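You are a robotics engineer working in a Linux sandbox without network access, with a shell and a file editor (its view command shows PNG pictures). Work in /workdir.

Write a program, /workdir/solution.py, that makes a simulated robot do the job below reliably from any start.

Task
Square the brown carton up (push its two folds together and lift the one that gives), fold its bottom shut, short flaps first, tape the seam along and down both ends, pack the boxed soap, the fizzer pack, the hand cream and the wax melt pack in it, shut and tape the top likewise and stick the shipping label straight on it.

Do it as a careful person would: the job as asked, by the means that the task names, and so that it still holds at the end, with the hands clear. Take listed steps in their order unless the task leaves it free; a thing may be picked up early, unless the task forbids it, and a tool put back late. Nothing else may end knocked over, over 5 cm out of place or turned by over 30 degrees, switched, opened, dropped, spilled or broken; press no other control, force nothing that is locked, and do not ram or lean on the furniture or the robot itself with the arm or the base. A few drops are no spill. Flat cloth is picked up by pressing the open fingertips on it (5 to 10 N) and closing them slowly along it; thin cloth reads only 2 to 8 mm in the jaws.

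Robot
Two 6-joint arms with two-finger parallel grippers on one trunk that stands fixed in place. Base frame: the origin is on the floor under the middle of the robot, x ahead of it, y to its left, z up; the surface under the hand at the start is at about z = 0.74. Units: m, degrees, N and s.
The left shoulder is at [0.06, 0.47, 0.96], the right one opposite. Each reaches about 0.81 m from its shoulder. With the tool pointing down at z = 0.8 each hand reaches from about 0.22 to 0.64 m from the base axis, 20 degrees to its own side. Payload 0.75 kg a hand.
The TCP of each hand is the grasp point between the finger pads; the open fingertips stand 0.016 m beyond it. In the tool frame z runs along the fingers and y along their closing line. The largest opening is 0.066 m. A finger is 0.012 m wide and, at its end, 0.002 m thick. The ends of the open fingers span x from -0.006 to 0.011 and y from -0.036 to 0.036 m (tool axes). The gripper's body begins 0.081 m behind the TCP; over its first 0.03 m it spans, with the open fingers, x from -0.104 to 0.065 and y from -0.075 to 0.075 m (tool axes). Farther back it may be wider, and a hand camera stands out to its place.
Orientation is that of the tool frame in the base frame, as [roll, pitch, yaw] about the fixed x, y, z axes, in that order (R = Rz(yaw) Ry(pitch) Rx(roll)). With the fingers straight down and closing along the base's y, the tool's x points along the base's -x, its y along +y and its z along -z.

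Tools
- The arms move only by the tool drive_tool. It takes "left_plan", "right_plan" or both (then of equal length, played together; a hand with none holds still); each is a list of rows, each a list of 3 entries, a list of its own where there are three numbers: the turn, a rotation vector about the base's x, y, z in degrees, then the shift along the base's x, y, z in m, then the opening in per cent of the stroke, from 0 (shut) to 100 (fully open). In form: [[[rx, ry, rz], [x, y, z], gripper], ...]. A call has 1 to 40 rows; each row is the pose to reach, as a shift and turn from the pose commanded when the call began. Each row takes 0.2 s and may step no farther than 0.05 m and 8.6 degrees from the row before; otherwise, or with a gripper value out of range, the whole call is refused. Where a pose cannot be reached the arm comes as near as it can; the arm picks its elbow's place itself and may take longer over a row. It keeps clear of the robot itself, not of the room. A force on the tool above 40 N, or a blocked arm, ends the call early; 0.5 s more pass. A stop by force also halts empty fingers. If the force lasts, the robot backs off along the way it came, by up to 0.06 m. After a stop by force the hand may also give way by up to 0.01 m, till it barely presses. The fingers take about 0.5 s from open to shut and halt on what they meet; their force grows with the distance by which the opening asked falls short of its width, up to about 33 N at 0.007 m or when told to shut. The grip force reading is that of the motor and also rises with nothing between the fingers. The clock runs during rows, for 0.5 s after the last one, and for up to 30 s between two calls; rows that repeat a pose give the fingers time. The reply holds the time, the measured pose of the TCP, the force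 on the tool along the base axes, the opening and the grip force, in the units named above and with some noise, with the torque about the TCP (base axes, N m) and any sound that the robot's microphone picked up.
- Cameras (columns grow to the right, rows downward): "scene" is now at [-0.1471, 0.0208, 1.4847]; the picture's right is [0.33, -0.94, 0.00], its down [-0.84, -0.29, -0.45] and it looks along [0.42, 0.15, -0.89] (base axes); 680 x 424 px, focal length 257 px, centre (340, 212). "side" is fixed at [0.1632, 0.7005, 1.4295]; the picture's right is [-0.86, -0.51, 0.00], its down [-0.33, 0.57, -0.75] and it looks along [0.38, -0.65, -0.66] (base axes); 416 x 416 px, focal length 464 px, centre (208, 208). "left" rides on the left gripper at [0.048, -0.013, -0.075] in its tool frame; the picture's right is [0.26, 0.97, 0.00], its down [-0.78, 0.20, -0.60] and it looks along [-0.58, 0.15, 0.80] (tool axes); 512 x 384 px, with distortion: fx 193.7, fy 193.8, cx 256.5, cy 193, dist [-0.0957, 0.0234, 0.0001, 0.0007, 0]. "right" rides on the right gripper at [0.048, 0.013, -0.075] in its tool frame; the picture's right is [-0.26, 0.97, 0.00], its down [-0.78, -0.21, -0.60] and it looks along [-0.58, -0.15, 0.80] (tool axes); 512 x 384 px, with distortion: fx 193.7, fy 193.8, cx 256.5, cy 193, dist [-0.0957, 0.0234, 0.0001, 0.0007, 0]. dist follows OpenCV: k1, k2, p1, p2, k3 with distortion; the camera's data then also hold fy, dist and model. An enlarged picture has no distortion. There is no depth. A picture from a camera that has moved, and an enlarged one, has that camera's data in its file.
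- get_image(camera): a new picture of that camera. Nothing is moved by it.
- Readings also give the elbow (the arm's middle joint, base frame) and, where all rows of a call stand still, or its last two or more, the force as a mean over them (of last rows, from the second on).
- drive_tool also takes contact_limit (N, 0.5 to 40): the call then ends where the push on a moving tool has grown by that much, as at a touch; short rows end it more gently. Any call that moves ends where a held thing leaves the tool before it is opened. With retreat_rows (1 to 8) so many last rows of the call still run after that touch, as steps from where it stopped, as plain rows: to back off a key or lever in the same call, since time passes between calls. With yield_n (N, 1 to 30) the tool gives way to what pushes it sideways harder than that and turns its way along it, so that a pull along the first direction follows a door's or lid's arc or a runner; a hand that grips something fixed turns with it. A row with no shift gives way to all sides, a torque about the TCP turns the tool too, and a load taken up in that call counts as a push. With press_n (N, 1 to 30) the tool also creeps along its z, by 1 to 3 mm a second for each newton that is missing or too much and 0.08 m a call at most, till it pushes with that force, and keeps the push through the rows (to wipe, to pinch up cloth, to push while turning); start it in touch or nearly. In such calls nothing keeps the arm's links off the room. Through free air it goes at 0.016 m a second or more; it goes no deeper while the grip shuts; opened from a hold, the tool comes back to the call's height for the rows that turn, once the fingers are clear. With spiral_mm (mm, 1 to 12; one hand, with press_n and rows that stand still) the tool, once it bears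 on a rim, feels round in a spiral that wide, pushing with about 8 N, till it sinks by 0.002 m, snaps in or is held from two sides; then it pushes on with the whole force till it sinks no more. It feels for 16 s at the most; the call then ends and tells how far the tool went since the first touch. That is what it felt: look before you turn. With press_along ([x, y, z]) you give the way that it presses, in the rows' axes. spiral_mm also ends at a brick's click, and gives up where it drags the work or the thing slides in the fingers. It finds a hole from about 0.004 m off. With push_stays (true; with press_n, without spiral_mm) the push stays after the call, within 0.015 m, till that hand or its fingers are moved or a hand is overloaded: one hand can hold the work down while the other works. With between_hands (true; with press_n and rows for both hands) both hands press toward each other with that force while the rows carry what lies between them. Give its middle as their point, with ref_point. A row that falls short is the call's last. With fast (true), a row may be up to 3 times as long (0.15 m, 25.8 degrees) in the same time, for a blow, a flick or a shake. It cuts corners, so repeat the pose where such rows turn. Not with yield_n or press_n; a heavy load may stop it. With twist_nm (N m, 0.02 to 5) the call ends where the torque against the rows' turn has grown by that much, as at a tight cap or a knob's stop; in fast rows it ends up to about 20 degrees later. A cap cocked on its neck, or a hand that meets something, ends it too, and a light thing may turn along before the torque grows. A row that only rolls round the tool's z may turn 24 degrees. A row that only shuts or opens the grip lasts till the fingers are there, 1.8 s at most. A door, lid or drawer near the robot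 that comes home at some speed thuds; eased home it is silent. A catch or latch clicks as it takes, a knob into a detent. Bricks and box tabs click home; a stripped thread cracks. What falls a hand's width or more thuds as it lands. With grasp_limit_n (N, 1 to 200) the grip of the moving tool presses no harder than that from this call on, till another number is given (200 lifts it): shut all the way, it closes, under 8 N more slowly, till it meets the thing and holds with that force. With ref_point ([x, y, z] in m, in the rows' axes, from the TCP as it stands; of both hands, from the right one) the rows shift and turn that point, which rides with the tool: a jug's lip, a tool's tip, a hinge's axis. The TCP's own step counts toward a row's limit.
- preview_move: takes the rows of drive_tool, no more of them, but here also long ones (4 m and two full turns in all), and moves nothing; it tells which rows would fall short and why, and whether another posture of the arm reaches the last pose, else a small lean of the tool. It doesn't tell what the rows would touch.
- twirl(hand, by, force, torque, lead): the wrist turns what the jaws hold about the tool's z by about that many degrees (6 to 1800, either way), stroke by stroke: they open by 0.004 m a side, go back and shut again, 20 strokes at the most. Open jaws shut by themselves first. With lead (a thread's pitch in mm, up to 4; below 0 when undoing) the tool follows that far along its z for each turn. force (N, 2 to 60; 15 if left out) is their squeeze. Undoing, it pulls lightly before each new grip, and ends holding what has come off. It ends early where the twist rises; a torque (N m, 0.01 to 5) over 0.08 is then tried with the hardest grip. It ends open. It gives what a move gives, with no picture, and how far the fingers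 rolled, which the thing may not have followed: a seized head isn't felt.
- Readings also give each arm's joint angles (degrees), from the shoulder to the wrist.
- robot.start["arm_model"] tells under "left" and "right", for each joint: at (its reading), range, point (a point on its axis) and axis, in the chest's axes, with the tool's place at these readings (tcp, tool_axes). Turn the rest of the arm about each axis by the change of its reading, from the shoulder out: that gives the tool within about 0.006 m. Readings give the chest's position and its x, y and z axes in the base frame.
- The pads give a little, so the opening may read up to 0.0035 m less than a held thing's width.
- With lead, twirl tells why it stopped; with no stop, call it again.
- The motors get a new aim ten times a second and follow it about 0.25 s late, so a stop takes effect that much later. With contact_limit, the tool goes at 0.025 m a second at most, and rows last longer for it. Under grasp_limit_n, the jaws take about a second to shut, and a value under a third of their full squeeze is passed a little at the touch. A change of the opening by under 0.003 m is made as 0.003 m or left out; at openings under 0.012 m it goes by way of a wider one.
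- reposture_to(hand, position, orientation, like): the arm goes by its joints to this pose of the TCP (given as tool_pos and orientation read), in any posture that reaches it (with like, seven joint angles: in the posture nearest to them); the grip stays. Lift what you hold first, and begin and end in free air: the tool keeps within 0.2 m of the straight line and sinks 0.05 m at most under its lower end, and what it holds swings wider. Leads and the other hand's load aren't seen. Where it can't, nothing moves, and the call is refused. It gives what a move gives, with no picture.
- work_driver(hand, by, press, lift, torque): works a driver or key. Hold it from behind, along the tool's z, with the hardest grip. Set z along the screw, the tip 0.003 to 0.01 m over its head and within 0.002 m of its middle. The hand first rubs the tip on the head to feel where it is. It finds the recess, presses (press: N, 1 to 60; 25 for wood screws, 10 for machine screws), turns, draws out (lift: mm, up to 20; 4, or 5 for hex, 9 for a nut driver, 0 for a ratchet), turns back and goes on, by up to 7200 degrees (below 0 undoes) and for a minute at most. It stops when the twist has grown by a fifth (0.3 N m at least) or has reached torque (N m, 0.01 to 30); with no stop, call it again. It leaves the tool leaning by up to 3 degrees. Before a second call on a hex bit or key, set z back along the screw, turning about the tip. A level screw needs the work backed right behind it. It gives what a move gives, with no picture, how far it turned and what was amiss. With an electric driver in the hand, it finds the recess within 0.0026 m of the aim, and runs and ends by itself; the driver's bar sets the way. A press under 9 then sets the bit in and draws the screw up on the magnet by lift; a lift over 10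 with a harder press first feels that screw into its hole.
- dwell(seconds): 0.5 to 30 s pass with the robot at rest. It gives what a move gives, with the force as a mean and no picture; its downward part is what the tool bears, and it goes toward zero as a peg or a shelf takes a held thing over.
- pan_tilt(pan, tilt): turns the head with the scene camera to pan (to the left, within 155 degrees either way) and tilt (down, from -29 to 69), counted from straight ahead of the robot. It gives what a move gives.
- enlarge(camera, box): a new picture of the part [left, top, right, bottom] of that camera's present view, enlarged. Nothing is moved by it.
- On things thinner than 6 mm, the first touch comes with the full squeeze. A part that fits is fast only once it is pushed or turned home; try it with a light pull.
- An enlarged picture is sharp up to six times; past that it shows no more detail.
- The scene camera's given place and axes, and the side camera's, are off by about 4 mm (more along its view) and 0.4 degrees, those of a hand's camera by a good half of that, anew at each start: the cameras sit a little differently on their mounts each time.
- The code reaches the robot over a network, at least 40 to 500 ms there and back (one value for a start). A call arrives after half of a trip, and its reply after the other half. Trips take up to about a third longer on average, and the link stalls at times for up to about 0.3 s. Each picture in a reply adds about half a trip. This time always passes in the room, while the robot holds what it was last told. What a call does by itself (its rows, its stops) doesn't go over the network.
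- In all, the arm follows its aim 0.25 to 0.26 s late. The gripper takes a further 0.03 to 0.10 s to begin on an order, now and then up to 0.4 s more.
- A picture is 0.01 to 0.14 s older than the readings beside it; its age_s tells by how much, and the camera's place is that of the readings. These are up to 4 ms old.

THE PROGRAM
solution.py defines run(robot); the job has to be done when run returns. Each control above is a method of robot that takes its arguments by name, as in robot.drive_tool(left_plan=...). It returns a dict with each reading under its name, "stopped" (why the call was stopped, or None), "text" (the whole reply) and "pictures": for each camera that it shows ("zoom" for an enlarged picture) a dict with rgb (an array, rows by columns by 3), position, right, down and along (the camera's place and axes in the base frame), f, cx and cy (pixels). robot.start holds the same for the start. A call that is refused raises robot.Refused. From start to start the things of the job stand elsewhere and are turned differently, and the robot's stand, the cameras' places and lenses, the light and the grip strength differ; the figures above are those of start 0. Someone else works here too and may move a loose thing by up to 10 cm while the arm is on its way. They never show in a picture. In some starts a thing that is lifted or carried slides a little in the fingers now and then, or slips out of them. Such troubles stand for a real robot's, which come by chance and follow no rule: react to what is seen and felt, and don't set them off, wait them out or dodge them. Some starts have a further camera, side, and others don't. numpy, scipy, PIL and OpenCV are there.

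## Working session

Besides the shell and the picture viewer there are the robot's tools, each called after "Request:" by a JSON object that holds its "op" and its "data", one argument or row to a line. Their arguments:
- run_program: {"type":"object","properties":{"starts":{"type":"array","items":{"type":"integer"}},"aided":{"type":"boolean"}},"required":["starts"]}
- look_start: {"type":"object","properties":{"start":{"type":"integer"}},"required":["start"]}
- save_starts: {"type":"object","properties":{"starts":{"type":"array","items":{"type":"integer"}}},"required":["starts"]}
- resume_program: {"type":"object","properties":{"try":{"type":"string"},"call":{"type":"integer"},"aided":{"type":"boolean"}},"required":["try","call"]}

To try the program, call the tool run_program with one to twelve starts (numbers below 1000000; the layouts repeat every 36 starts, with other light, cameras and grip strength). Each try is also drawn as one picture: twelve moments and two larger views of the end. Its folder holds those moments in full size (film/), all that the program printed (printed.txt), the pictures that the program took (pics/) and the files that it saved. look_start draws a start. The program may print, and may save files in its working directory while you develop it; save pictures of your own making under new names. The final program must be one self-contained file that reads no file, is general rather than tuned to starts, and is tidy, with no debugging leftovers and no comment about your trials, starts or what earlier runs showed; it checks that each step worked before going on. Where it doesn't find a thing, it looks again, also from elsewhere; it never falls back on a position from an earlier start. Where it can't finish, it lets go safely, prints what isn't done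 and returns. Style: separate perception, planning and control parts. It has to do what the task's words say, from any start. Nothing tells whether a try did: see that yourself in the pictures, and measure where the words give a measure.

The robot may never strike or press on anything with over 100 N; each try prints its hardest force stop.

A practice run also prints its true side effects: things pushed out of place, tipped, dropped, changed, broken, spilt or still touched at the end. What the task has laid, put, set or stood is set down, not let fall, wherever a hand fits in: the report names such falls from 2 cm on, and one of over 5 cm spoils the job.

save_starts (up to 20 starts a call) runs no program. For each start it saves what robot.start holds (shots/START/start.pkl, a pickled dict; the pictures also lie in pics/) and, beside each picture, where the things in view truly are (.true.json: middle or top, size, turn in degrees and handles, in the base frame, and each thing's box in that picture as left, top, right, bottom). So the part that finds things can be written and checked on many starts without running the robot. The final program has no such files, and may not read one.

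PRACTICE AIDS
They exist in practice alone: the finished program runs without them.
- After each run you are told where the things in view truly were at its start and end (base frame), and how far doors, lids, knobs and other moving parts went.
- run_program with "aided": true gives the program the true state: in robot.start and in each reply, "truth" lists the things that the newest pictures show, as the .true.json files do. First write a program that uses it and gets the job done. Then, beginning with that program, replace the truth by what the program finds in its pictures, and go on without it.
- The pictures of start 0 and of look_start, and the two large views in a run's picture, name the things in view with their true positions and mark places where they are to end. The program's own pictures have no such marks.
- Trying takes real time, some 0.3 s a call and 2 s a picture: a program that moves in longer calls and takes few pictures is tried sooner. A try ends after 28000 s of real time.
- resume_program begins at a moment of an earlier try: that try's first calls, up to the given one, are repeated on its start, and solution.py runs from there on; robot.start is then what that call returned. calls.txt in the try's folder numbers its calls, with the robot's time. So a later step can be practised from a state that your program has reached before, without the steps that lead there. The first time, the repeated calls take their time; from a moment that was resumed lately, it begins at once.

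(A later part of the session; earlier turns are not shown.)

```bash
cd /workdir && cat src/planning.py
```

```text
from routes import *
import functools
import itertools

# ======================================================================
# Planning: where the work is done, and the ways there
# ======================================================================

STIFFNESS = 700.0  # N/m of an arm, roughly
ROOM = 0.012  # a margin with which a plan is taken at once
PARK = np.array([-25.0, -15, 100, 0, 85, -25])
SEAM_YAW = 45.0
KNOB_REACH = 0.74  # of the right hand, along the table from its shoulder
GUN_SWIVEL = 57.0  # the tilt of the fingers on the tape gun at which its handle lies against the hand
FARTHEST_IN = "wax melt pack"  # whose place takes the longest reach
WRIST_BEND = {"left": 1, "right": -1}  # for the squeeze


class Bench:
    """What is known of the things on the bench; a thing that is held is not listed."""

    def __init__(self, things, edge, bare_depth):
        self.things, self.edge = things, edge
        packs = [things[name] for name in PACKS]
        things["board"], things["feeder"] = board(packs), feeder(things["label"])
        side = max(0.38, things["board"].blocks()[0].skin(1)[:, 1].max() + 0.02)
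        strips = [(side, side + 0.04), (side + 0.04, side + 0.1), (side + 0.1, side + 0.2)]
        blocks = [span((max(0.4, bare_depth(*ys) - 0.01), 1), (ys[0], 1), (TABLE, 0.84)) for ys in strips]
        blocks += [span((0.66, 1), (side + 0.04, 1), (TABLE, 0.97)), span((0.8, 1), (-0.3, 0.2), (TABLE, 1.05))]
        things["unknown"] = Thing(blocks, np.zeros(3), np.eye(3))

    def floor_at(self, point):
        """The height of the board, or off it of the table."""
        under = np.r_[point[:2], TABLE + BOARD / 2]
        return TABLE + BOARD * (self.things["board"].blocks()[0].distance(under) < 0)

    def solids(self, *left_out):
        """The blocks of all things but the named ones."""
        return [block for name, thing in self.things.items() if name not in left_out for block in thing.solids()] + [ROBOT_PLATE]


def clearance(points, blocks):
    """The least distance of points from blocks, up to 0.1 m."""
    middle = points.mean(0)
    least, radius = 0.1, np.linalg.norm(points - middle, axis=1).max()
    for block in blocks:
        if block.distance(middle) - radius < least:
            least = min(least, block.distance(points).min())
    return least


def skin_of(blocks, spacing=0.015):
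    return np.vstack([block.skin(spacing) for block in blocks])


@functools.lru_cache(None)
def hand_skin(opening):
    """Points on the gripper's body and on its fingers, close enough on the edges not to miss a flap."""
    return [np.vstack([skin_of(parts, 0.02)] + [part.edges(0.005)[0] for part in parts]) for parts in hand_parts(opening / 100 * STROKE)]


def arm_clearance(hand, q, opening, blocks, load=None):
    """How far an arm, and the points of its load in tool axes, are from blocks, and the hand's body from the table."""
    p, R, joints, _ = arm_chain(hand, q)
    body, fingers = (p + points @ R.T for points in hand_skin(round(opening)))
    points = np.vstack([body, fingers] + ([] if load is None else [p + load @ R.T]))
    return min(body[:, 2].min() - TABLE, clearance(points, blocks), clearance(np.linspace(*joints[2:4], 8), blocks) - 0.035)


def posture_for(hand, waypoint, bend=1):
    return nearest_posture(hand, within_reach(hand, *waypoint[:2]), waypoint[1], np.array([0, 0, 0, 0, 900.0 * bend, 0]))


def margin(hand, waypoints, blocks, load=None, bend=1):
    """How far a hand stays, at waypoints, from its limits and from blocks."""
    least = 0.1
    for p, R, opening, push in waypoints:
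        wrist = p - WRIST_TO_TCP * R[:, 2] - shoulder(hand)
        spare = REACH - max(norm(wrist), norm(wrist + push / STIFFNESS))
        if spare < 0:
            return spare - 0.05
        q = posture_for(hand, (p, R), bend)
        angles = min(joint_margin(q) - 3, abs(q[4]) - 12)
        least = min(least, 2 * spare, 0.002 * angles, arm_clearance(hand, q, opening, blocks, load))
    return least


def rows_margin(rows, blocks, bends=None):
    return min(margin(hand, waypoints, blocks, bend=bends[hand] if bends else 1) for hand, waypoints in route_of(rows).items())


def choose(options, margins, enough=ROOM):
    """The first option whose margins, of which there is a series, are all enough; else the one with the most."""
    best, most = None, -np.inf
    for option in options:
        least = np.inf
        for value in margins(option):
            least = min(least, value)
            if least <= most:
                break
        if least > most + 0.001:
            best, most = option, least
        if most >= enough:
            break
    return best, most


def spots(xs, ys, yaws, liked, liked_yaw):
    """Places (x, y) and yaws on a grid, those nearest to the liked ones first."""
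    options = [(np.array([x, y]), yaw) for x, y, yaw in itertools.product(xs, ys, yaws)]
    return sorted(options, key=lambda o: norm(o[0] - liked[:2]) + 0.002 * abs(o[1] - liked_yaw))


def carton_clearance(carton, blocks):
    return clearance(skin_of(carton.blocks(), 0.03), blocks)


def footprint_clearance(carton, blocks):
    """How far a flat carton is from blocks as seen from above, however thin they are."""
    return carton_clearance(carton, [Block(block.centre, 2 * block.half + 0.3 * Z, block.axes, None, block.is_round) for block in blocks])


def opened(flat, shear):
    """The flat carton opened to a shear, with its lower wall where it is."""
    return flat.changed(shear).shifted(WIDTH / 2 * (cosd(flat.shear) - cosd(shear)) * flat.axes[:, 0], 0)


def tube_from(carton):
    """Where the opened carton is to lie, so that the right hand reaches far enough over it."""
    crease, left = lower_crease(carton, -1), carton.axes[:, 0]
    return lying_carton(crease + (LENGTH / 2 - np.clip(crease[1] + 0.015, 0, 0.12)) * left, carton.yaw, 90)


def opening_margins(bench, flat, wary):
    """Margins for squaring the carton up where it lies; wary is the extra room to leave the right hand."""
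    ground, floors, tube = bench.solids("carton")[:-1], dict.fromkeys(HANDS, 0.0), tube_from(flat)
    yield margin("right", [right_fold(flat, 2, 0.0, FEELING_GAP), overfolding(tube, 135)], ground) - wary
    yield margin("left", [left_stop(flat, 0.001, FEELING_GAP), left_stop(flat, 0.03, FEELING_GAP)], ground)
    yield rows_margin([opening(flat, floors, 30, 20, 0), opening(flat, floors, 80, 8, 0)], ground)
    yield footprint_clearance(flat, ground) + 0.008
    yield min(carton_clearance(carton, [ROBOT_PLATE]) for carton in (opened(flat, 15), opened(flat, 35), tube)) + 0.002
    yield min(carton_clearance(tube, ground) + 0.004, carton_clearance(opened(tube, 135), ground) + 0.015)


def plan_opening(bench, wary=0.0):
    """Where the flat carton is slid to be squared up."""
    now, ground = bench.things["carton"], bench.solids("carton")[:-1]

    def margins(flat):
        yield from opening_margins(bench, flat, wary)
        yield footprint_clearance(between(now, flat, 0.5), ground) + 0.015

    nearest = max(0.33, bench.edge + 0.07)
    options = spots(nearest + 0.015 * np.arange(6), np.arange(-0.1, 0.17, 0.0075), (90, 83, 97, 76),
                    np.array([nearest, min(now.place[1], 0.07)]), 90)
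    return choose((lying_carton(spot, yaw, 2) for spot, yaw in options), margins)


def plan_sliding(flat, goal, blocks):
    """Where each hand presses on the flat carton, to slide it to a goal."""
    def spot_for(hand):
        options = itertools.product((0.135, 0.115, 0.095, 0.075, 0.055), (0, 0.02, 0.04))
        return choose(options, lambda spot: (margin(hand, [sliding(pose, spots=dict.fromkeys(HANDS, spot))[hand]], blocks)
                                             for pose in (flat, goal)), 0.025)[0]

    return {hand: spot_for(hand) for hand in HANDS}


def beyond_knob_reach(tool):
    return max(0, norm(on_table(tool.place) - on_table(shoulder("right"))) - KNOB_REACH)


def plan_gun_push(tool, blocks):
    """How far the left hand pushes the gun along, to bring its knob within the right hand's reach."""
    def margins(way):
        goal = tool.shifted(way * tool.axes[:, 0], 0)
        yield margin("left", [behind_handle(tool, 0.015), behind_handle(tool, -way)], blocks)
        yield clearance(skin_of(goal.blocks()), blocks)
        yield 0.005 - 0.2 * beyond_knob_reach(goal)

    return choose(np.arange(0.03, 0.13, 0.01), margins, 0.005)


def plan_stance(tool, goal, blocks):
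    """The bearing and tilt of the right hand's fingers on the gun's knob, for dragging it to a goal."""
    outward = heading(tool.place + goal.place - 2 * shoulder("right")) - between(tool, goal, 0.5).yaw

    def margins(stance):
        for pose in (tool, goal):
            yield margin("right", [at_knob(pose, stance, height, opening=75) for height in (0, 0.03)], blocks + pose.blocks()[-1:])

    return choose(((outward + swing, tilt) for tilt in (40, 30, 47, 53) for swing in (0, -10, 10, -20, 20)), margins)


def gun_margins(tool, tilt, blocks):
    """Margins for taking the gun up from where it lies."""
    grasp = gun_grasp(tool, tilt)
    yield margin("left", [grasp, raised(grasp, 0.05 * Z)], blocks)


def gun_options(bench, may_drag=True):
    """Poses in which the gun lies or to which it can be dragged, each with a tilt for taking it and a margin."""
    now, blocks = bench.things["gun"], bench.solids("gun", "carton")
    places = spots(np.arange(0.48, 0.67, 0.025), np.arange(-0.17, 0.07, 0.025), (0, 12, 24), now.place, 0)
    options = []
    for tool in [now] + [now.moved(np.r_[spot, now.place[2]], rot_z(angle) @ now.axes) for spot, angle in places if may_drag]:
        rooms = {tilt: min(gun_margins(tool, tilt, blocks)) for tilt in (50, 45, 40, 30)}
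        way = np.inf
        if tool is not now and max(rooms.values()) > 0:
            way = min(clearance(skin_of(between(now, tool, part).blocks()), blocks) for part in (0.5, 1))
        options += [(tool, tilt, min(room, way)) for tilt, room in rooms.items() if min(room, way) > 0]
    return options


def plan_gun(options, carton):
    """The option of gun_options to use beside the standing carton."""
    blocks = carton.folded(90, 45).solids()

    def margins(option):
        tool, tilt, room = option
        yield room
        yield clearance(skin_of(tool.blocks()), blocks) - 0.01
        yield from gun_margins(tool, tilt, blocks)
        if tool is not options[0][0]:
            yield margin("right", [at_knob(tool, (heading(tool.place - shoulder("right")) - tool.yaw, 48), opening=75)], blocks)

    return choose(options, margins)


def usual_hold():
    """How the gun hangs in the left hand."""
    tool = gun(np.zeros(3), np.eye(3))
    return in_hand(tool, *gun_grasp(tool, GUN_SWIVEL)[:2])


def plan_standing(bench, shut):
    """Where the lying carton is stood up, with its lower flaps shut or not."""
    lying, blocks = bench.things["carton"], bench.solids("carton")
    lasting = bench.solids("carton", "gun", *(PACKS if shut else ()))[:-1]
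    guns, held = gun_options(bench), usual_hold()
    load, item = skin_of(held.blocks(), 0.025), pack(FARTHEST_IN, np.zeros(3), np.eye(3))
    pack_held = in_hand(item, *pack_grasp(item, 1, 1, 25)[:2])

    def margins(carton):
        yield margin("right", [holding_shut(carton, 0.07, 0, 16, HOLDING_TWIST), holding_shut(carton, 0.07, 0.07)], blocks)
        yield carton_clearance(carton.folded(0, -60 * shut), blocks) - 0.005
        yield rows_margin([short_flaps(carton, 0), long_flaps(carton, -60 * shut), long_flaps(carton, 90)], blocks)
        yield min(carton_clearance(rolled(lying, carton, angle), blocks[:-1]) for angle in (40, 60, 75))
        yield margin("right", [rolling(lying, carton, angle) for angle in (45, 90)], blocks)
        yield margin("left", [taping(carton, held, -0.145, -0.06, 90), taping(carton, held, 0.14, -0.058, 33),
                              taping(carton, held, 0.16, -0.05, 58)], lasting, load)
        yield plan_gun(guns, carton)[1]
        if shut:
            yield margin("left", packing(FARTHEST_IN, pack_held, carton, (0, 0, 13, -5))[0], []) + 0.008

    nearest = max(0.335, bench.edge + 0.085)
    options = spots(nearest + 0.015 * np.arange(5), np.arange(-0.09, 0.13, 0.015), (SEAM_YAW,), np.array([nearest, 0.06]), SEAM_YAW)
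    return choose((standing_carton(spot, yaw, 90 * shut) for spot, yaw in options), margins)


def plan_lying(bench):
    """Where the carton, standing with its taped bottom up, is laid down."""
    standing, blocks = bench.things["carton"], bench.solids("carton")[:-1]

    def margins(lying):
        poses = [tipped(standing, lying, carried, angle, 0) for carried, angle in ((1, 90), (1, 60), (1, 0), (0.5, 0))]
        for pose in poses:
            yield rows_margin([squeezing(pose), squeezing(pose, 0.02)], blocks, WRIST_BEND)
        yield margin("right", [rolling(lying, standing, 0)], blocks)
        yield min(carton_clearance(pose, blocks) for pose in poses)

    nearest = max(0.335, bench.edge + 0.07)
    options = spots(nearest + 0.015 * np.arange(6), np.arange(-0.06, 0.2, 0.015), (90, 80, 70, 100), np.array([nearest, 0.09]), 90)
    return choose((lying_carton(spot, yaw, 90, [[0] * 4, [90] * 4]) for spot, yaw in options), margins)


def plan_long_fold(carton, angle, blocks):
    """How far along from their middle the long flaps, which stand at an angle, are pushed."""
    def margins(along):
        yield rows_margin(round_long_flaps(carton.shifted(along * carton.axes[:, 0], 0), angle), blocks)

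    return choose((0, 0.015, 0.03, 0.045), margins, 0.022)[0]


def plan_view(hand, point, facing, blocks):
    """A pose from which a hand's camera sees a point, best of all from the side of a direction."""
    options = [touch(point - distance * axes[:, 2], axes, 100) for swing in (0, 30, -30, 60, -60) for tilt in (45, 30, 60)
               for distance in (0.14, 0.2) for spin in (0, 180) for axes in [tilted(rot_z(swing) @ -facing, tilt) @ rot_z(spin)]]
    return choose(options, lambda option: [margin(hand, [option], blocks)], 0.025)


def plan_pack_grasp(item, blocks):
    """A waypoint from which the left hand takes a pack, and the pack's pose in the shut hand."""
    size = 2 * item.parts[0].half
    sides = [k for k in range(3) if size[k] < 0.055 and abs(item.axes[2, k]) < 0.5]
    options = sorted(itertools.product(sides, (1, -1), (25, 12, 35), (0, 8, -8, 15, -15), (0, 10, -10, 20, -20)),
                     key=lambda o: abs(o[2] - 25) + 2 * abs(o[3]) + 1.2 * abs(o[4]))

    def margins(option):
        grasp = pack_grasp(item, *option)
        yield margin("left", [grasp, drawn_up(grasp, 0.04)], blocks)
        yield margin("left", [grasp, drawn_up(grasp, 0.008)], item.blocks()) + 0.0005

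    option, room = choose(options, margins, 0.005)
    return (pack_grasp(item, *option), in_hand(item, *pack_grasp(item, *option[:3])[:2])), room


def plan_pack_drag(item, blocks):
    """A place, nearer to the left shoulder, from which a pack can be taken."""
    options = [nearer("left", item, distance, swing) for distance in (0.04, 0.06, 0.08, 0.11, 0.14) for swing in (0, 25, -25)]

    def margins(goal):
        yield min(clearance(skin_of(between(item, goal, part).blocks()) + 0.01 * Z, blocks) for part in (0.3, 0.6, 1))
        yield plan_pack_grasp(goal, blocks)[1]

    return choose(options, margins, 0.005)


def packing_walls(carton):
    """The walls and upper flaps of the open carton as thick blocks; the flaps, which give, are set back."""
    return [Block(block.centre - (0.015 + back) * block.axes[:, 1], 2 * block.half + 0.03 * Y, block.axes)
            for first, back in ((0, 0), (2, 0.005)) for block in carton.blocks()[first::3]]


def plan_pack_place(name, held, carton, packed):
    """The waypoints that bring a held pack down to its place in the carton, beside the packed blocks, and its pose there."""
    walls, skin = packing_walls(carton), held.blocks()[0].skin(0.01)

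    def margins(option):
        way = option[0]
        yield min(clearance(p + skin @ R.T, walls + packed) for p, R, _, _ in way[2:])
        for waypoint in way[::-1]:
            yield margin("left", [waypoint], walls + [block.grown(-0.004) for block in packed])

    stances = sorted(itertools.product((0, -0.005, 0.005), (0, 0.005, 0.01, -0.005), (16, 13, 19, 10, 7), (0, -5, 5, -10, 10, 15)),
                     key=lambda o: 1500 * abs(o[0]) + 500 * abs(o[1]) + 0.5 * abs(o[2] - 14) + 0.7 * abs(o[3]))
    return choose((packing(name, held, carton, stance) for stance in stances), margins, 0.006)


def plan_label_place(held, carton, blocks):
    """A goal for the label on the carton's top, beside which the hand that holds it has room."""
    def margins(goal):
        yield margin("right", [label_laying(goal, held, 0.009), label_laying(goal, held, 0.013, 20, LABEL_SLIP)], blocks)
        yield margin("left", [label_pressing(goal, along, 0, 8) for along in (0.042, -0.038)], [])

    return choose((label_goal(carton, along) for along in (0, 0.015, 0.03, -0.02, 0.045)), margins)


def plan_label_pinch(sheet, carton, blocks):
    """How the label is to sit in the fingers, and the angle by which they peel it up."""
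    def margins(option):
        held, peel = option
        yield margin("right", [label_pinch(sheet, held, 70, back, peel) for back in (0.035, 0)], [ROBOT_PLATE])
        yield plan_label_place(held, carton, blocks)[1]

    return choose([(label_hold(bearing), peel) for bearing, peel in ((75, 20), (80, 24), (85, 28), (90, 30), (68, 18))], margins)


def plan_labelling(bench):
    """Where the shut carton is to stand, so that there is room for the hand with the label."""
    carton, blocks = bench.things["carton"], bench.solids("carton", "label")

    def margins(goal):
        yield carton_clearance(goal, blocks) + 0.01
        yield plan_label_pinch(bench.things["label"], goal, blocks)[1]

    return choose((carton.shifted(shift * Y, 0) for shift in (0, 0.03, 0.045, 0.06, 0.08)), margins)


def lifted(q, angle):
    """A posture with the whole arm swung up at the shoulder."""
    return q - angle * np.eye(6)[1]


def plan_transit(hand, start, goal, opening, blocks, load=None):
    """Postures through which an arm gets from one posture to another without touching blocks."""
    def room(q):
        p, R = forward(hand, q)
        return min(arm_clearance(hand, q, opening, blocks, load), (p + R @ TIP)[2] - TABLE)

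    ends = np.array([start, goal])
    rooms = np.array([room(start), room(goal)])

    def margins(way):
        for a, b in zip([start] + way, way):
            for q in np.linspace(a, b, int(np.abs(b - a).max() / 5) + 2)[1:]:
                allowed = np.minimum(rooms - 0.003 + 0.001 * np.abs(q - ends).max(1), 0.025).min()
                yield room(q) - allowed

    ways = [[goal]]
    for angle in (8, 16, 28):
        ways += [[lifted(start, angle), goal], [lifted(goal, angle), goal], [lifted(start, angle), lifted(goal, angle), goal]]
    ways += [[lifted(start, angle), PARK, lifted(goal, angle), goal] for angle in (0, 16, 28)]
    return choose(ways, margins, 0)
```

```bash
cd /workdir && cat src/worker.py
```

```text
from finding import *
from planning import *
import contextlib

# ======================================================================
# Control: looking, moving about and moving things
# ======================================================================

SURVEY_POSTURES = np.array([[13.0, 11, 112, 76, 47, -120], [10, 18, 106, 63, 56, -133], [4, -6, 115, 42, 63, -139],
                            [67, 48, 54, -86, 79, -131], [75, 53, 56, -93, 87, -12], [64, 37, 57, -61, 62, 132],
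                            [10, -38, 140, 41, 49, 38], [-7, 23, 107, 81, 87, 49]])
SURVEY_PATCHES = np.array([[0.8, 0.0, 0.88], [0.58, 0.3, 0.76], [0.4, -0.24, 0.79], [0.35, 0.05, 0.74],
                           [0.6, -0.02, 0.76], [0.6, 0.6, 0.79]])
OTHER = {"left": "right", "right": "left"}
STAYED = 0.012  # the gap between two sightings of a thing that has not been moved


def gap(first, second):
    """How far two poses of a thing are apart, counting a degree as 2 mm; a plain box is the same after half a turn."""
    turns = [np.eye(3)] + [turn(axis, 180) for axis in np.eye(3) if len(first.parts) == 1]
    return norm(first.place - second.place) + 0.002 * min(norm(rotvec(first.axes @ G @ second.axes.T)) for G in turns)


def cocked(thing, pivot, play):
    """A thing turned about a point by a rotation vector in its own axes."""
    G = turn(thing.axes @ play)
    return thing.moved(pivot + G @ (thing.place - pivot), G @ thing.axes)


def checked(plan, what, least=-0.008):
    """The option of a plan (option, margin), if there is room for it."""
    option, room = plan
    if option is None or room < least:
        raise Failure(f"there is no room to {what}")
    return option


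class Worker:
    """The robot with what it knows of the bench."""

    def __init__(self, robot):
        self.robot = robot
        self.arms = Arms(robot)
        self.cameras = Cameras(robot, self.arms)
        self.bench, self.things, self.cast, self.packed = None, {}, {}, set()
        self.held = dict.fromkeys(HANDS)  # name, and the thing in tool axes
        self.taken = dict.fromkeys(HANDS)  # the thing as it lay, and the waypoint at which it was gripped

    # ---- looking

    def arm(self, hand):
        blocks = arm_blocks(hand, self.arms.joints(hand), self.arms.width(hand))
        return blocks + (self.carried(hand).blocks() if self.held[hand] else [])

    def carried(self, hand):
        (p, R), thing = self.arms.pose(hand), self.held[hand][1]
        return thing.moved(p + R @ thing.place, R @ thing.axes)

    def sight(self, view):
        screens = [block for hand in HANDS if hand != view.camera
                   for block in arm_blocks(hand, self.arms.joints(hand), self.arms.width(hand))]
        return Sight(view, self.cast[view.camera], screens + [ROBOT_PLATE])

    def look(self, point, width):
        return self.sight(self.cameras.close_up(np.asarray(point, float), width))

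    def glance(self, hand):
        return self.sight(self.cameras.take(hand))

    def look_from(self, hand, point, facing):
        """Take a hand to where its camera sees a point, from the side of a direction if it can."""
        p, R, _, _ = checked(plan_view(hand, point, facing, self.obstacles(hand)), "look from nearby", 0.005)
        self.go(hand, (p, R, None), hold=2)
        return self.glance(hand)

    def round_about(self, *left_out):
        return all_blocks(thing for name, thing in self.things.items() if name not in left_out + ("unknown",))

    def calibrate(self):
        """Look at the bench from all round, and learn from that where the hands and cameras truly are."""
        self.arms.reply = self.robot.pan_tilt(pan=5, tilt=50)
        self.arms.travel(left=[PARK], right=[PARK])
        self.cameras.take("scene")
        views = [self.cameras.close_up(point, 0.45) for point in SURVEY_PATCHES]
        for hand in HANDS:
            for posture in SURVEY_POSTURES:
                self.arms.travel(**{hand: [posture]}, hold=2)
                views.append(self.cameras.take(hand))
            self.arms.travel(**{hand: [PARK]})
        support = calibrate(self.cameras, views)
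        for hand in HANDS:
            self.arms.adopt(hand)
        for camera in self.cameras.error:
            own = [view.camera == camera for view in views]
            if support[own].sum() < 20:
                raise Failure(f"the {camera} camera saw too little to be calibrated")
            self.cast[camera] = bench_shade(list(itertools.compress(views, own)))

    def seek(self, name, finder, point, width, hands=(), roam=True):
        """Find a thing round a point; failing that, if the arms may roam, in a wider view without them, then from the hands."""
        def views():
            yield [self.look(point, width)] + [self.glance(hand) for hand in hands]
            if roam:
                self.park(*HANDS)
                yield [self.look(point, 2 * width)]
                for hand in HANDS if point[1] > 0 else HANDS[::-1]:
                    if not self.held[hand]:
                        yield [self.look_from(hand, np.asarray(point, float), unit(on_table(shoulder(hand)) - on_table(point)))]

        for sights in views():
            thing = finder(sights, self.round_about(name))
            if thing is not None:
                self.things[name] = thing
                return thing
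        raise Failure(f"the {name} is not to be seen")

    def track(self, name, *hands):
        """Bring a resting thing's pose up to date, also through the cameras of hands; tells how far it was off.

        Hands that had to make way for the search come back, if the thing has stayed.
        """
        thing, others, postures = self.things[name], self.round_about(name), dict(self.arms.aim)
        sights = [self.look(thing.place, 0.62 if name in ("carton", "gun") else 0.3)] + [self.glance(hand) for hand in hands]
        if name == "carton":
            found = find_carton(sights, others, [thing])
        else:
            fit = fit_gun(sights, thing, others) if name == "gun" else search(sights, thing, 0.012, 8, others)
            found = best_fit([fit], THING_SEEN + 0.1)
        self.things[name] = found or self.find_again(name)
        off = gap(thing, self.things[name])
        for hand in HANDS if off < STAYED else ():
            if np.abs(postures[hand] - self.arms.aim[hand]).max() > 0.5:
                self.go(hand, postures[hand])
                self.settle(hand, tolerance=0.003)
        return off

    def inspect_carton(self, *guesses, shears=(), walls=(), angles=(), hands=(), roam=True):
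        """Find the carton in one of the guessed states, and measure its shear and the upper flaps of some walls."""
        def finder(sights, others):
            carton = find_carton(sights, others, guesses, shears)
            if carton is None or not walls:
                return carton
            return refine(sights, fit_flaps(sights, carton, others, walls, angles), others)[0]

        return self.seek("carton", finder, guesses[0].place, 0.62, hands, roam)

    def review(self):
        """Make sure that the loose things still lie where they were."""
        sights = [self.look((0.56, 0.1, TABLE), 1.0)]
        for name in [name for name in ("gun", *PACKS) if name in self.things and name not in self.packed]:
            match = Match(sights, self.things[name], self.round_about(name))
            if match.colour_count > 40 and match.colour_support()[0] < 0.6:
                self.track(name)

    def find_again(self, name):
        last = self.things[name]
        self.park(*HANDS)
        if name == "carton":
            return self.inspect_carton(last)
        if name in PACKS:
            return self.seek(name, lambda sights, others: find_pack(name, sights, others, self.bench.floor_at, PACK_ATTITUDES), last.place, 0.5)
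        return self.seek(name, {"gun": find_gun, "label": find_label}[name], last.place, 0.6)

    def check_hold(self, hand, sight, plays=(), lasting=False):
        """Fit the pose of what a hand holds, which may have slid between the pads; tells how far it was off.

        plays are rotation vectors, in its own axes, by which it may also be cocked, for the moment or lastingly.
        """
        (name, before), (p, R), others, fits = self.held[hand], self.arms.pose(hand), self.round_about(), []
        pads = R[:, [2, 0, 1]]
        if name == "label":
            fits.append(fit_held_label(sight, self.carried(hand), p, pads))
        for play in plays:
            thing, support = search([sight], cocked(self.carried(hand), p, play), 0.02, 30, others, pads, 2)
            fits.append(refine_freely([sight], thing, others, pads) if lasting else (cocked(thing, p, -play), support))
        found = best_fit(fits, 0.4)
        if found is None:
            raise Failure(f"the {name} is not seen in the {hand} hand")
        self.held[hand] = name, in_hand(found, p, R)
        return gap(before, self.held[hand][1])

    # ---- moving

    def obstacles(self, hand):
        return (self.bench.solids() if self.bench else [ROBOT_PLATE]) + self.arm(OTHER[hand])

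    def ensure(self, done):
        if not done:
            reply = self.arms.reply
            reason = reply["stopped"] or "; ".join(line for line in reply["text"].split("\n") if "out of reach" in line)
            raise (Slipped if "left the tool" in reason else Failure)("a move ended early: " + reason)

    def go(self, hand, goal, bend=1, hold=1):
        """Take a hand through free air to a waypoint or a posture."""
        opening = self.arms.grip[hand]
        if not isinstance(goal, np.ndarray):
            goal, opening = posture_for(hand, goal, bend), opening if goal[2] is None else goal[2]
        if np.abs(goal - self.arms.aim[hand]).max() > 0.5 or opening != self.arms.grip[hand]:
            load = skin_of(self.held[hand][1].blocks(), 0.025) if self.held[hand] else None
            way, _ = plan_transit(hand, self.arms.aim[hand], goal, opening, self.obstacles(hand), load)
            self.ensure(self.arms.travel(**{hand: way[:-1] + [(*forward(hand, goal), opening)]}, hold=hold, bend=np.sign(goal[4])))

    def go_to_row(self, row, bends=None):
        for hand in row:
            self.go(hand, row[hand], bends[hand] if bends else 1)

    def park(self, *hands):
        for hand in hands:
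            self.go(hand, PARK)

    def move(self, hand, waypoints, **options):
        self.ensure(self.arms.move(**{hand: waypoints}, **options))

    def move_rows(self, rows, **options):
        self.ensure(self.arms.move(**route_of(rows), **options))

    def settle(self, *hands, **options):
        self.arms.settle(*hands, **options)
        self.ensure(not self.arms.reply["stopped"])

    def withdraw(self, hand, shift):
        """End any push, then shift a hand."""
        p, R = self.arms.aimed(hand)
        self.move(hand, [(p, R, None, 0 * Z), (p + shift, R)], step=0.015)

    def lag(self, hand):
        return self.arms.aimed(hand)[0] - self.arms.pose(hand)[0]

    def wait(self, seconds):
        self.arms.reply = self.robot.dwell(seconds=seconds)

    def pick_up(self, hand, name, held, grasp):
        self.held[hand], self.taken[hand] = (name, held), (self.things.pop(name), grasp)

    def give_up(self, hand, thing):
        self.things[self.held[hand][0]], self.held[hand] = thing, None
        self.arms.load[hand], self.arms.point[hand] = (0.0, np.zeros(3)), np.zeros(3)

    def set_down(self, hand, waypoint):
        """Lower what a hand holds to a waypoint, and on till it touches; tells how much higher than the waypoint that is."""
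        for depth in np.arange(0, 0.031, 0.005):
            self.move(hand, [(waypoint[0] - depth * Z, waypoint[1], None, -5 * Z)], step=0.005, hold=2)
            self.robot.say("set down", depth, self.lag(hand))
            if self.lag(hand)[2] < 0.002:
                break
        height = -depth - self.lag(hand)[2]
        self.move(hand, [(waypoint[0] + height * Z, waypoint[1], None, -Z)], hold=0)
        return height

    def put_back(self, hand):
        """Set a held thing down where it was taken."""
        thing, grasp = self.taken[hand]
        opening, grasp = grasp[2], raised(grasp, 0 * Z, 0)
        self.go(hand, raised(grasp, 0.16 * Z + 0.04 * unit(on_table(shoulder(hand)) - on_table(grasp[0]))))
        self.move(hand, [raised(grasp, 0.02 * Z)], step=0.008)
        self.move(hand, [(*grasp[:3], -4 * Z)], step=0.004, hold=2)
        self.give_up(hand, thing)
        self.move(hand, [raised(grasp, 0 * Z, opening)], hold=3)
        self.withdraw(hand, 0.06 * Z)

    def back_off(self):
        """After a trouble: take the hands away from whatever they touch, and put back what they hold."""
        for hand in HANDS:
            self.arms.adopt(hand)
            if self.held[hand] and self.held[hand][0] != "label" and self.arms.width(hand) < 0.01:
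                self.give_up(hand, self.taken[hand][0].moved(np.r_[self.carried(hand).place[:2], self.taken[hand][0].place[2]]))
            opening = self.arms.grip[hand] if self.held[hand] else max(self.arms.grip[hand], 20)
            self.arms.move(**{hand: [(None, None, opening)]}, hold=3)
        for hand in HANDS:
            p, R = self.arms.aimed(hand)
            back = 0 * Z if self.held[hand] else -0.05 * R[:, 2]
            with contextlib.suppress(Failure):
                self.move(hand, [(p + back, R), (p + back + np.clip(1.0 - p[2], 0, 0.08) * Z, R)], step=0.01)
        for hand in sorted(HANDS, key=lambda hand: self.held[hand] is not None):
            if self.held[hand] and self.held[hand][0] != "label":
                self.put_back(hand)
            self.park(hand)

    def approach(self, name, hovering, *cameras):
        """Take hands to the row hovering(thing) beside a thing, again if the thing has been moved meanwhile."""
        for _ in range(4):
            row = hovering(self.things[name])
            self.go_to_row(row)
            self.settle(*row, tolerance=0.003)
            if self.track(name, *cameras) < STAYED:
                return self.things[name]
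        raise Failure(f"the {name} does not stay in its place")

    def pull(self, pressing, start, goal, force):
        """Press the hands of the row pressing(pose, height, push) on a thing and move it over the table.

        The hands are aimed at the height where they feel the thing, and as far ahead as they lag.
        """
        shifts = dict.fromkeys(pressing(start, 0, 0 * Z), 0 * Z)
        for parts in ((0,), (0,), np.linspace(0.15, 0.6, 4), (0.75, 0.9), (1,)):
            self.move_rows([{hand: (waypoint[0] + shifts[hand], *waypoint[1:]) for hand, waypoint in pressing(pose, 0, push).items()}
                            for pose, push in dragged(start, goal, force, parts)], step=0.008, swing=3, hold=2)
            shifts = {hand: np.r_[self.lag(hand)[:2] * (parts[0] > 0), shift[2] - self.lag(hand)[2]] for hand, shift in shifts.items()}

    def drag(self, name, pressing, goal, force, *cameras):
        """Press on top of a thing with the row pressing(pose, height, push) and drag it to a goal."""
        start = self.approach(name, lambda thing: pressing(thing, 0.04, 0 * Z), *cameras)
        self.move_rows([pressing(start, 0.01, 0 * Z)], step=0.01, hold=0)
        self.pull(pressing, start, goal, force)
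        self.move_rows([pressing(goal, 0.002, 0 * Z), pressing(goal, 0.045, 0 * Z)], step=0.012)
        self.things[name] = goal
        self.track(name, *cameras)
```

```bash
cd /workdir && cat src/routes.py
```

```text
from things import *

# ======================================================================
# Planning: the poses of the hands for each kind of work
#
# A waypoint is (position, axes, opening in per cent, push in N); a route is {hand: [waypoints]}.
# ======================================================================

TIP = np.array([0.0025, 0.0, 0.016])  # the end of the shut fingers, in tool axes
TIP_CORNER = np.array([0.011, 0.0, 0.016])
PAD = np.array([0.0025, 0.0, 0.009])
STROKE = 0.066
FEELING_GAP = 0.008  # between the fingertips and the flat carton's folds, while they feel for the table
HALF_LENGTH, HALF_WIDTH = LENGTH / 2 + CARD, WIDTH / 2 + CARD


def tilted(direction, tilt):
    """Fingers that lean from straight down toward a direction and close across it; the camera is behind."""
    return frame_zx(direction * sind(tilt) - Z * cosd(tilt), -direction * cosd(tilt) - Z * sind(tilt))


def edgewise(direction, tilt, camera_side=-X):
    """Fingers that lean toward a direction and close along it."""
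    across = np.cross(direction, Z)
    return frame_zx(direction * sind(tilt) - Z * cosd(tilt), across * np.sign(across @ camera_side))


def touch(point, axes, opening=0, push=0 * Z, tip=TIP):
    return point - axes @ tip, axes, opening, push


def raised(waypoint, shift, opening=None):
    return waypoint[0] + shift, waypoint[1], waypoint[2] if opening is None else opening, 0 * Z


def route_of(rows):
    """The route through rows {hand: waypoint}."""
    return {hand: [row[hand] for row in rows] for hand in rows[0]}


def between(first, second, part):
    """A thing part of its way from one pose on the table to another."""
    return first.shifted(part * (second.place - first.place), part * wrap(second.yaw - first.yaw))


def nearer(hand, thing, distance, swing=0.0):
    """A thing shifted toward the shoulder of a hand, or at an angle to that."""
    return thing.shifted(distance * rot_z(swing) @ unit(on_table(shoulder(hand)) - on_table(thing.place)), 0)


def dragged(start, goal, force, parts):
    """Poses and pushes with which a thing is pressed on and dragged over parts of its way from one pose to another."""
    way = goal.place - start.place
    return [(between(start, goal, part), force * (min(part * 3, 0.3) * way / max(norm(way), 0.02) - Z)) for part in parts]


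def dragging(item, height=0.0, push=0 * Z):
    """The left hand's fingertips on top of a pack, to drag it."""
    outward = on_table(item.place) - on_table(shoulder("left"))
    point = np.r_[item.place[:2], item.blocks()[0].skin(1)[:, 2].max() + height]
    return {"left": touch(point, tilted(unit(outward), np.interp(norm(outward), [0.55, 0.72, 0.75], [15, 46, 53])), 30, push, TIP_CORNER)}


def in_hand(thing, p, R):
    """A thing in the axes of a tool."""
    return thing.moved(R.T @ (thing.place - p), R.T @ thing.axes)


def on_table(point):
    return np.array([point[0], point[1], TABLE])


# ---- squaring the carton up

def sliding(flat, height=0.0, push=0 * Z, spots=None):
    """Both hands on top of the flat carton; a hand's spot is how far it is to its side of the middle, and ahead of that."""
    row = {}
    for hand, tilt, top in (("left", 10, 0.008), ("right", 25, 0.01)):
        outward, (aside, ahead) = SIDE[hand] * flat.axes[:, 0], spots[hand]
        rise = top + height + WIDTH * sind(flat.shear - 2) * (height > 0.02)  # over a carton that is half open
        point = on_table(flat.place) + aside * outward + ahead * flat.axes[:, 2] + rise * Z
        row[hand] = touch(point, tilted(-outward, tilt), 0, push)
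    return row


def lower_crease(carton, side):
    """The point of the table under the middle of the left (1) or right (-1) end of a lying carton's lower wall."""
    return on_table(carton.place) + (side * LENGTH / 2 + WIDTH / 2 * cosd(carton.shear)) * carton.axes[:, 0]


def left_stop(carton, height, off=0.0, push=0 * Z):
    """The left hand as a stop for the left fold."""
    left = carton.axes[:, 0]
    point = lower_crease(carton, 1) + off * left + height * Z
    return touch(point, edgewise(-left, 32), 0, push, np.array([0.0015, -0.002, 0.016]))


def right_fold(carton, angle, height, off=0.0, push=0 * Z):
    """The right hand with its leading finger in the right fold, when the wall under that stands at an angle."""
    left = carton.axes[:, 0]
    point = lower_crease(carton, -1) + (WIDTH + off) * (sind(angle) * Z - cosd(angle) * left) + height * Z
    axes = edgewise(left, np.interp(angle, [20, 80, 135], [12, 22, 36]))
    return touch(point, axes, 100, push, np.array([0.0015, -STROKE / 2, 0.016]))


def beside_folds(flat, off, heights, push=0 * Z):
    return {"left": left_stop(flat, heights["left"], off, push), "right": right_fold(flat, 0, heights["right"], off, push)}


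def opening(flat, floors, angle, force, lift):
    """The folds pushed together; floors is how much higher than TABLE each hand has felt the table."""
    left = flat.axes[:, 0]
    diagonal = unit(WIDTH * sind(angle) * Z - (LENGTH + WIDTH * cosd(angle)) * left)
    return {"left": left_stop(flat, floors["left"] + 0.0005, push=force * (diagonal @ left) * left - 3 * Z),
            "right": right_fold(flat, angle, floors["right"] + 0.0028 + lift, push=-force * diagonal)}


def overfolding(tube, angle):
    """The right hand bending the opened carton past square, while it holds it down."""
    down, along = np.interp(angle, [80, 100, 115, 135], [13, 13, 9, 6]), np.interp(angle, [80, 100, 120, 135], [3, 2, 0, -1])
    return right_fold(tube, angle, CARD, push=along * tube.axes[:, 0] - down * Z)


# ---- turning the carton over

def rolled(lying, standing, angle, clear=0.0):
    """The carton on its way from lying to standing, as its near end is raised by an angle."""
    axes = rot_z(np.interp(angle, [35, 85], [lying.yaw, standing.yaw]) - 90) @ rot_y(angle) @ np.column_stack([Y, Z, X])
    place = lying.place + (standing.place - lying.place) * np.clip((angle - 20) / 70, 0, 1) + 0.015 * sind(2 * angle) * X
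    place[2] = TABLE + clear + (standing.place[2] - TABLE) * sind(angle) + HALF_WIDTH * cosd(angle)
    return lying.moved(place, axes)


def rolling(lying, standing, angle, clear=0.0, back=0.0, opening=0):
    """The right hand pinching the flap on top of the carton's near end."""
    carton = rolled(lying, standing, angle, clear)
    hinge = carton.at(np.array([0, HALF_WIDTH - CARD / 2, -LONG_HINGE]))
    left = carton.axes[:, 0]
    inward = turn(left, max(0, 12 - angle)) @ carton.axes[:, 2]
    fingers = cosd(25) * inward + sind(25) * left
    return hinge - 0.0635 * inward - back * fingers, frame_zx(fingers, -left), opening, 0 * Z


def tipped(standing, lying, carried, angle, clear):
    """The carton carried part of its way to where it is to lie, and tipped away from the robot by an angle."""
    carton = between(standing, lying, carried)
    height = TABLE + clear + (LONG_HINGE + FLAP) * cosd(angle) + HALF_WIDTH * sind(angle)
    return carton.moved(np.r_[carton.place[:2], height], turn(carton.axes[:, 0], angle) @ carton.axes)


def squeezing(carton, off=0.0, force=0.0):
    """Both hands square on the short walls of a carton that stands or is being tipped."""
    row, up = {}, carton.axes[:, 2]
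    tilt = np.interp(up[2], [0.7, 1], [0, 8])
    for hand in HANDS:
        inward = -SIDE[hand] * carton.axes[:, 0]
        point = carton.at(np.array([0, 0.04, 0.032])) - (HALF_LENGTH + off) * inward
        row[hand] = touch(point, frame_zx(inward * cosd(tilt) - up * sind(tilt), -up), 70, force * inward)
    return row


# ---- flaps

def on_flap(hinge, onward, angle, radius, off, force, axes):
    """A fingertip on the back of a flap that has been turned from upright toward a direction."""
    along, back = sind(angle) * onward + cosd(angle) * Z, sind(angle) * Z - cosd(angle) * onward
    return touch(hinge + radius * along + (0.003 + off) * back, axes, 0, -force * back)


def short_flaps(carton, angles, force=0.0, off=0.0, radius=None):
    """Each hand on the short flap of its side, at one angle for both or at an angle for each."""
    left, away, row = carton.axes[:, 0], -carton.axes[:, 1], {}
    for hand, angle in zip(HANDS, np.broadcast_to(angles, 2)):
        inward, tilt = -SIDE[hand] * left, np.interp(angle, [0, 90, 120, 140, 155], [27, 22, 18, 9, 1])
        axes = turn(left, -np.interp(angle, [0, 90], [5, 12])) @ edgewise(inward, tilt, -away)
        hinge = carton.place + SHORT_HINGE * Z + 0.022 * away - (HALF_LENGTH - CARD / 2) * inward
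        row[hand] = on_flap(hinge, inward, angle, radius or np.interp(angle, [40, 110], [0.055, 0.042]), off, force, axes)
    return row


def long_flaps(carton, angle, force=0.0, off=0.0, radius=0.055):
    left, away, row = carton.axes[:, 0], -carton.axes[:, 1], {}
    for hand in HANDS:
        inward = SIDE[hand] * away
        axes = turn(np.cross(inward, Z), np.interp(angle, [-70, 0, 90], [56, 25, 8])) @ tilted(-SIDE[hand] * left, 35)
        hinge = carton.place + LONG_HINGE * Z - (HALF_WIDTH - CARD / 2) * inward
        row[hand] = on_flap(hinge, inward, angle, radius, off, force, axes @ rot_z(180 * (hand == "left")))
    return row


def round_long_flaps(carton, angle):
    """The way from above to behind the long flaps, which stand at an angle."""
    return [long_flaps(carton, 0, 0, 0.03 - angle * 0.0016, 0.13), long_flaps(carton, angle, 0, 0.03 + angle * 0.0003, 0.097),
            long_flaps(carton, angle, off=0.015 - angle * 0.0002)]


def spreading(carton, angle, force=0.0, off=0.0, radius=0.055):
    """Both hands bending the long flaps outward."""
    left, away, row = carton.axes[:, 0], -carton.axes[:, 1], {}
    for hand in HANDS:
        outward = -SIDE[hand] * away
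        axes = turn(np.cross(outward, Z), 5) @ tilted(-SIDE[hand] * left, np.interp(angle, [0, 60], [48, 30]))
        hinge = carton.place + LONG_HINGE * Z + (HALF_WIDTH - CARD / 2) * outward
        row[hand] = on_flap(hinge, outward, angle, radius, off, force, axes)
    return row


# ---- the tape gun

def at_knob(tool, stance, height=0.0, push=0 * Z, opening=0):
    """The right hand's fingertips at the knob on the gun's hub; stance is their bearing on the gun and their tilt."""
    bearing, tilt = stance
    return touch(tool.at((HUB_TOP + height) * Z), tilted(tool.axes @ rot_z(bearing) @ X, tilt), opening, push, TIP_CORNER)


def behind_handle(tool, off, height=0.0, force=0.0):
    """The left hand's shut fingertips behind the end of the gun's handle."""
    point = tool.at(np.array([HANDLE_END - off, HANDLE_Y, height]))
    outward = unit(on_table(point) - on_table(shoulder("left")))
    return touch(point, tilted(rot_z(-10) @ outward, 50), 0, force * tool.axes[:, 0])


def gun_grasp(tool, tilt, opening=75):
    return tool.at(np.array([-0.085, HANDLE_Y, -0.002])), tool.axes @ tilted(X, tilt) @ rot_z(180), opening, 0 * Z


def seam_middle(carton):
    return carton.place + (LONG_HINGE + CARD / 2) * Z


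def taping(carton, held, along, up, pitch, push=(0, 0), play=0, aside=0.0):
    """The left hand with the gun, whose pose in the hand is held; its roller is placed from the seam's middle.

    push is along the seam and upward; play is the side to which the load turns the gun in the fingers.
    """
    onward, left = carton.axes[:, 0], carton.axes[:, 1]
    nose = -cosd(pitch) * onward - sind(pitch) * Z
    axes = np.column_stack([nose, np.cross(left, nose), left]) @ held.axes.T
    roller = seam_middle(carton) + along * onward + up * Z + aside * left
    return roller - axes @ held.at(ROLLER), turn(left, 5.5 * play) @ axes, 0, push[0] * onward + push[1] * Z


HOLDING_TWIST = 55  # that takes the right arm out of the left one's way


def holding_shut(carton, along, up, force=0.0, twist=0.0, aside=0.0):
    """The right hand's open fingers on both long flaps."""
    point = seam_middle(carton) + along * carton.axes[:, 0] + up * Z + aside * carton.axes[:, 1]
    return touch(point, rot_z(twist) @ tilted(carton.axes[:, 0], max(35, 12 + twist / 2)), 100, -force * Z, TIP_CORNER)


# ---- the packs and the label

PACK_PLACES = {"boxed soap": (-0.048, -0.033), "fizzer pack": (-0.02, 0.036), "hand cream": (0.048, -0.038),
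               "wax melt pack": (0.066, 0.024)}  # along and across the carton
TALLEST, TALLEST_PLACE = "fizzer pack", -0.005  # is drawn there at last, out of the short flap's swing


def pack_grasp(item, across, sense, tilt, lean=0.0, twist=0.0):
    """The left hand's fingers round the top of a pack, closing along its axis number across."""
    size = 2 * item.parts[0].half
    along = sense * unit(np.cross(item.axes[:, across], Z))
    axes = rot_z(twist) @ turn(along, lean) @ tilted(along, tilt)
    point = item.place + (np.abs(item.axes[2]) @ size / 2 - 0.009) * Z - 0.008 * along
    return touch(point, axes, min(100, (size[across] + 0.018) / STROKE * 100), tip=PAD)


def gripped_width(held):
    return 2 * np.abs(held.axes[1]) @ held.parts[0].half


def releasing(held):
    """The opening that lets a held pack go."""
    return min(100, (2 * held.parts[0].half[np.abs(held.axes[1]).argmax()] + 0.012) / STROKE * 100)


def drawn_up(grasp, distance):
    """A waypoint above a grasp, in the plane of the pads."""
    closing = grasp[1][:, 1]
    return raised(grasp, distance * unit(Z - closing[2] * closing))


def packing(name, held, carton, stance):
    """The left hand's way down into the carton with a held pack, and the pack as it then rests.

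    stance is a shift of its place toward the short and the long wall, the hand's lean away from the long wall, and its pitch.
    """
    (end, side), (onward, outward, lean, pitch) = PACK_PLACES[name], stance
    along, aside = np.sign(end) * carton.axes[:, 0], np.sign(side) * carton.axes[:, 1]
    across = held.axes[:, np.abs(held.axes[1]).argmax()]
    across, longest = across * np.sign(across[1]), held.axes[:, 0] * np.sign(0.3 * held.axes[2, 0] - held.axes[0, 0])
    flat = np.column_stack([along, np.cross(Z, along), Z]) @ np.column_stack([longest, across, np.cross(longest, across)]).T
    cock = np.degrees(np.arcsin(flat[2, 1] * np.sign(flat[:, 1] @ aside)))
    R = turn(np.cross(aside, Z), lean - cock) @ turn(np.cross(Z, along), pitch) @ flat
    floor = carton.at(np.array([end, side, CARD / 2 - SHORT_HINGE])) + onward * along + outward * aside

    def resting(axes):
        return held.moved(floor + np.abs((axes @ held.axes)[2]) @ held.parts[0].half * Z, axes @ held.axes)

    p, inward = resting(R).place - R @ held.place, on_table(carton.place) - on_table(floor)
    way = [within_reach("left", p + 0.2 * Z + 0.45 * inward, R, 0.005), p + 0.085 * Z + 0.2 * inward, p + 0.045 * Z, p]
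    return [(point, R, releasing(held), 0 * Z) for point in way], resting(flat)


def drawing_in(carton, item, height=0.0, push=0 * Z):
    """The left hand's fingertips on top of a pack that lies by the carton's left long wall."""
    along = carton.axes[:, 0]
    point = np.r_[item.place[:2], item.blocks()[0].skin(1)[:, 2].max() + height] + 0.008 * along - 0.3 * height * carton.axes[:, 1]
    return {"left": touch(point, turn(along, 12) @ tilted(-along, 25), 0, push, TIP_CORNER)}


LABEL_PINCH, LABEL_BEND = np.array([-0.049, -0.031, 0.0]), np.array([-0.025, 0.0, 0.0])
LABEL_SLIP = 0.03  # the way back that takes the fingers off the label


def label_hold(bearing):
    """How the label sits in fingers that pinch its near right corner from a bearing."""
    return in_hand(drooping_label(np.zeros(3), np.eye(3)), LABEL_PINCH, frame_zx(rot_z(bearing) @ X, -X))


def label_pinch(sheet, held, opening=0, back=0.0, peel=0.0):
    """The right hand's fingers above and below the label, whose near end they bend up by the angle peel."""
    bent = sheet.axes @ rot_y(peel)
    level = bent @ held.axes.T
    axes = turn(np.cross(bent[:, 2], level[:, 2]), 7) @ level
    return sheet.at(LABEL_BEND) - bent @ LABEL_BEND - level @ held.place - back * axes[:, 2], axes, opening, 0 * Z


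def label_goal(carton, along):
    return label(seam_middle(carton) + along * carton.axes[:, 0] - 0.0375 * carton.axes[:, 1], carton.axes)


def label_laying(goal, held, up, opening=0, back=0.0):
    """The right hand with the label at a height over its goal; higher up it leads a little, since the label droops."""
    return raised(label_pinch(goal, held, opening, back), up * Z + 0.003 * (up > 0.02) * goal.axes[:, 0])


def label_pressing(sheet, along, up=0.0, force=0.0, aside=0.0):
    axes = tilted(-unit(sheet.axes[:, 0] + sheet.axes[:, 1]), 25)
    return touch(sheet.at(np.array([along, aside, up])), axes, 0, -force * Z, TIP_CORNER)
```

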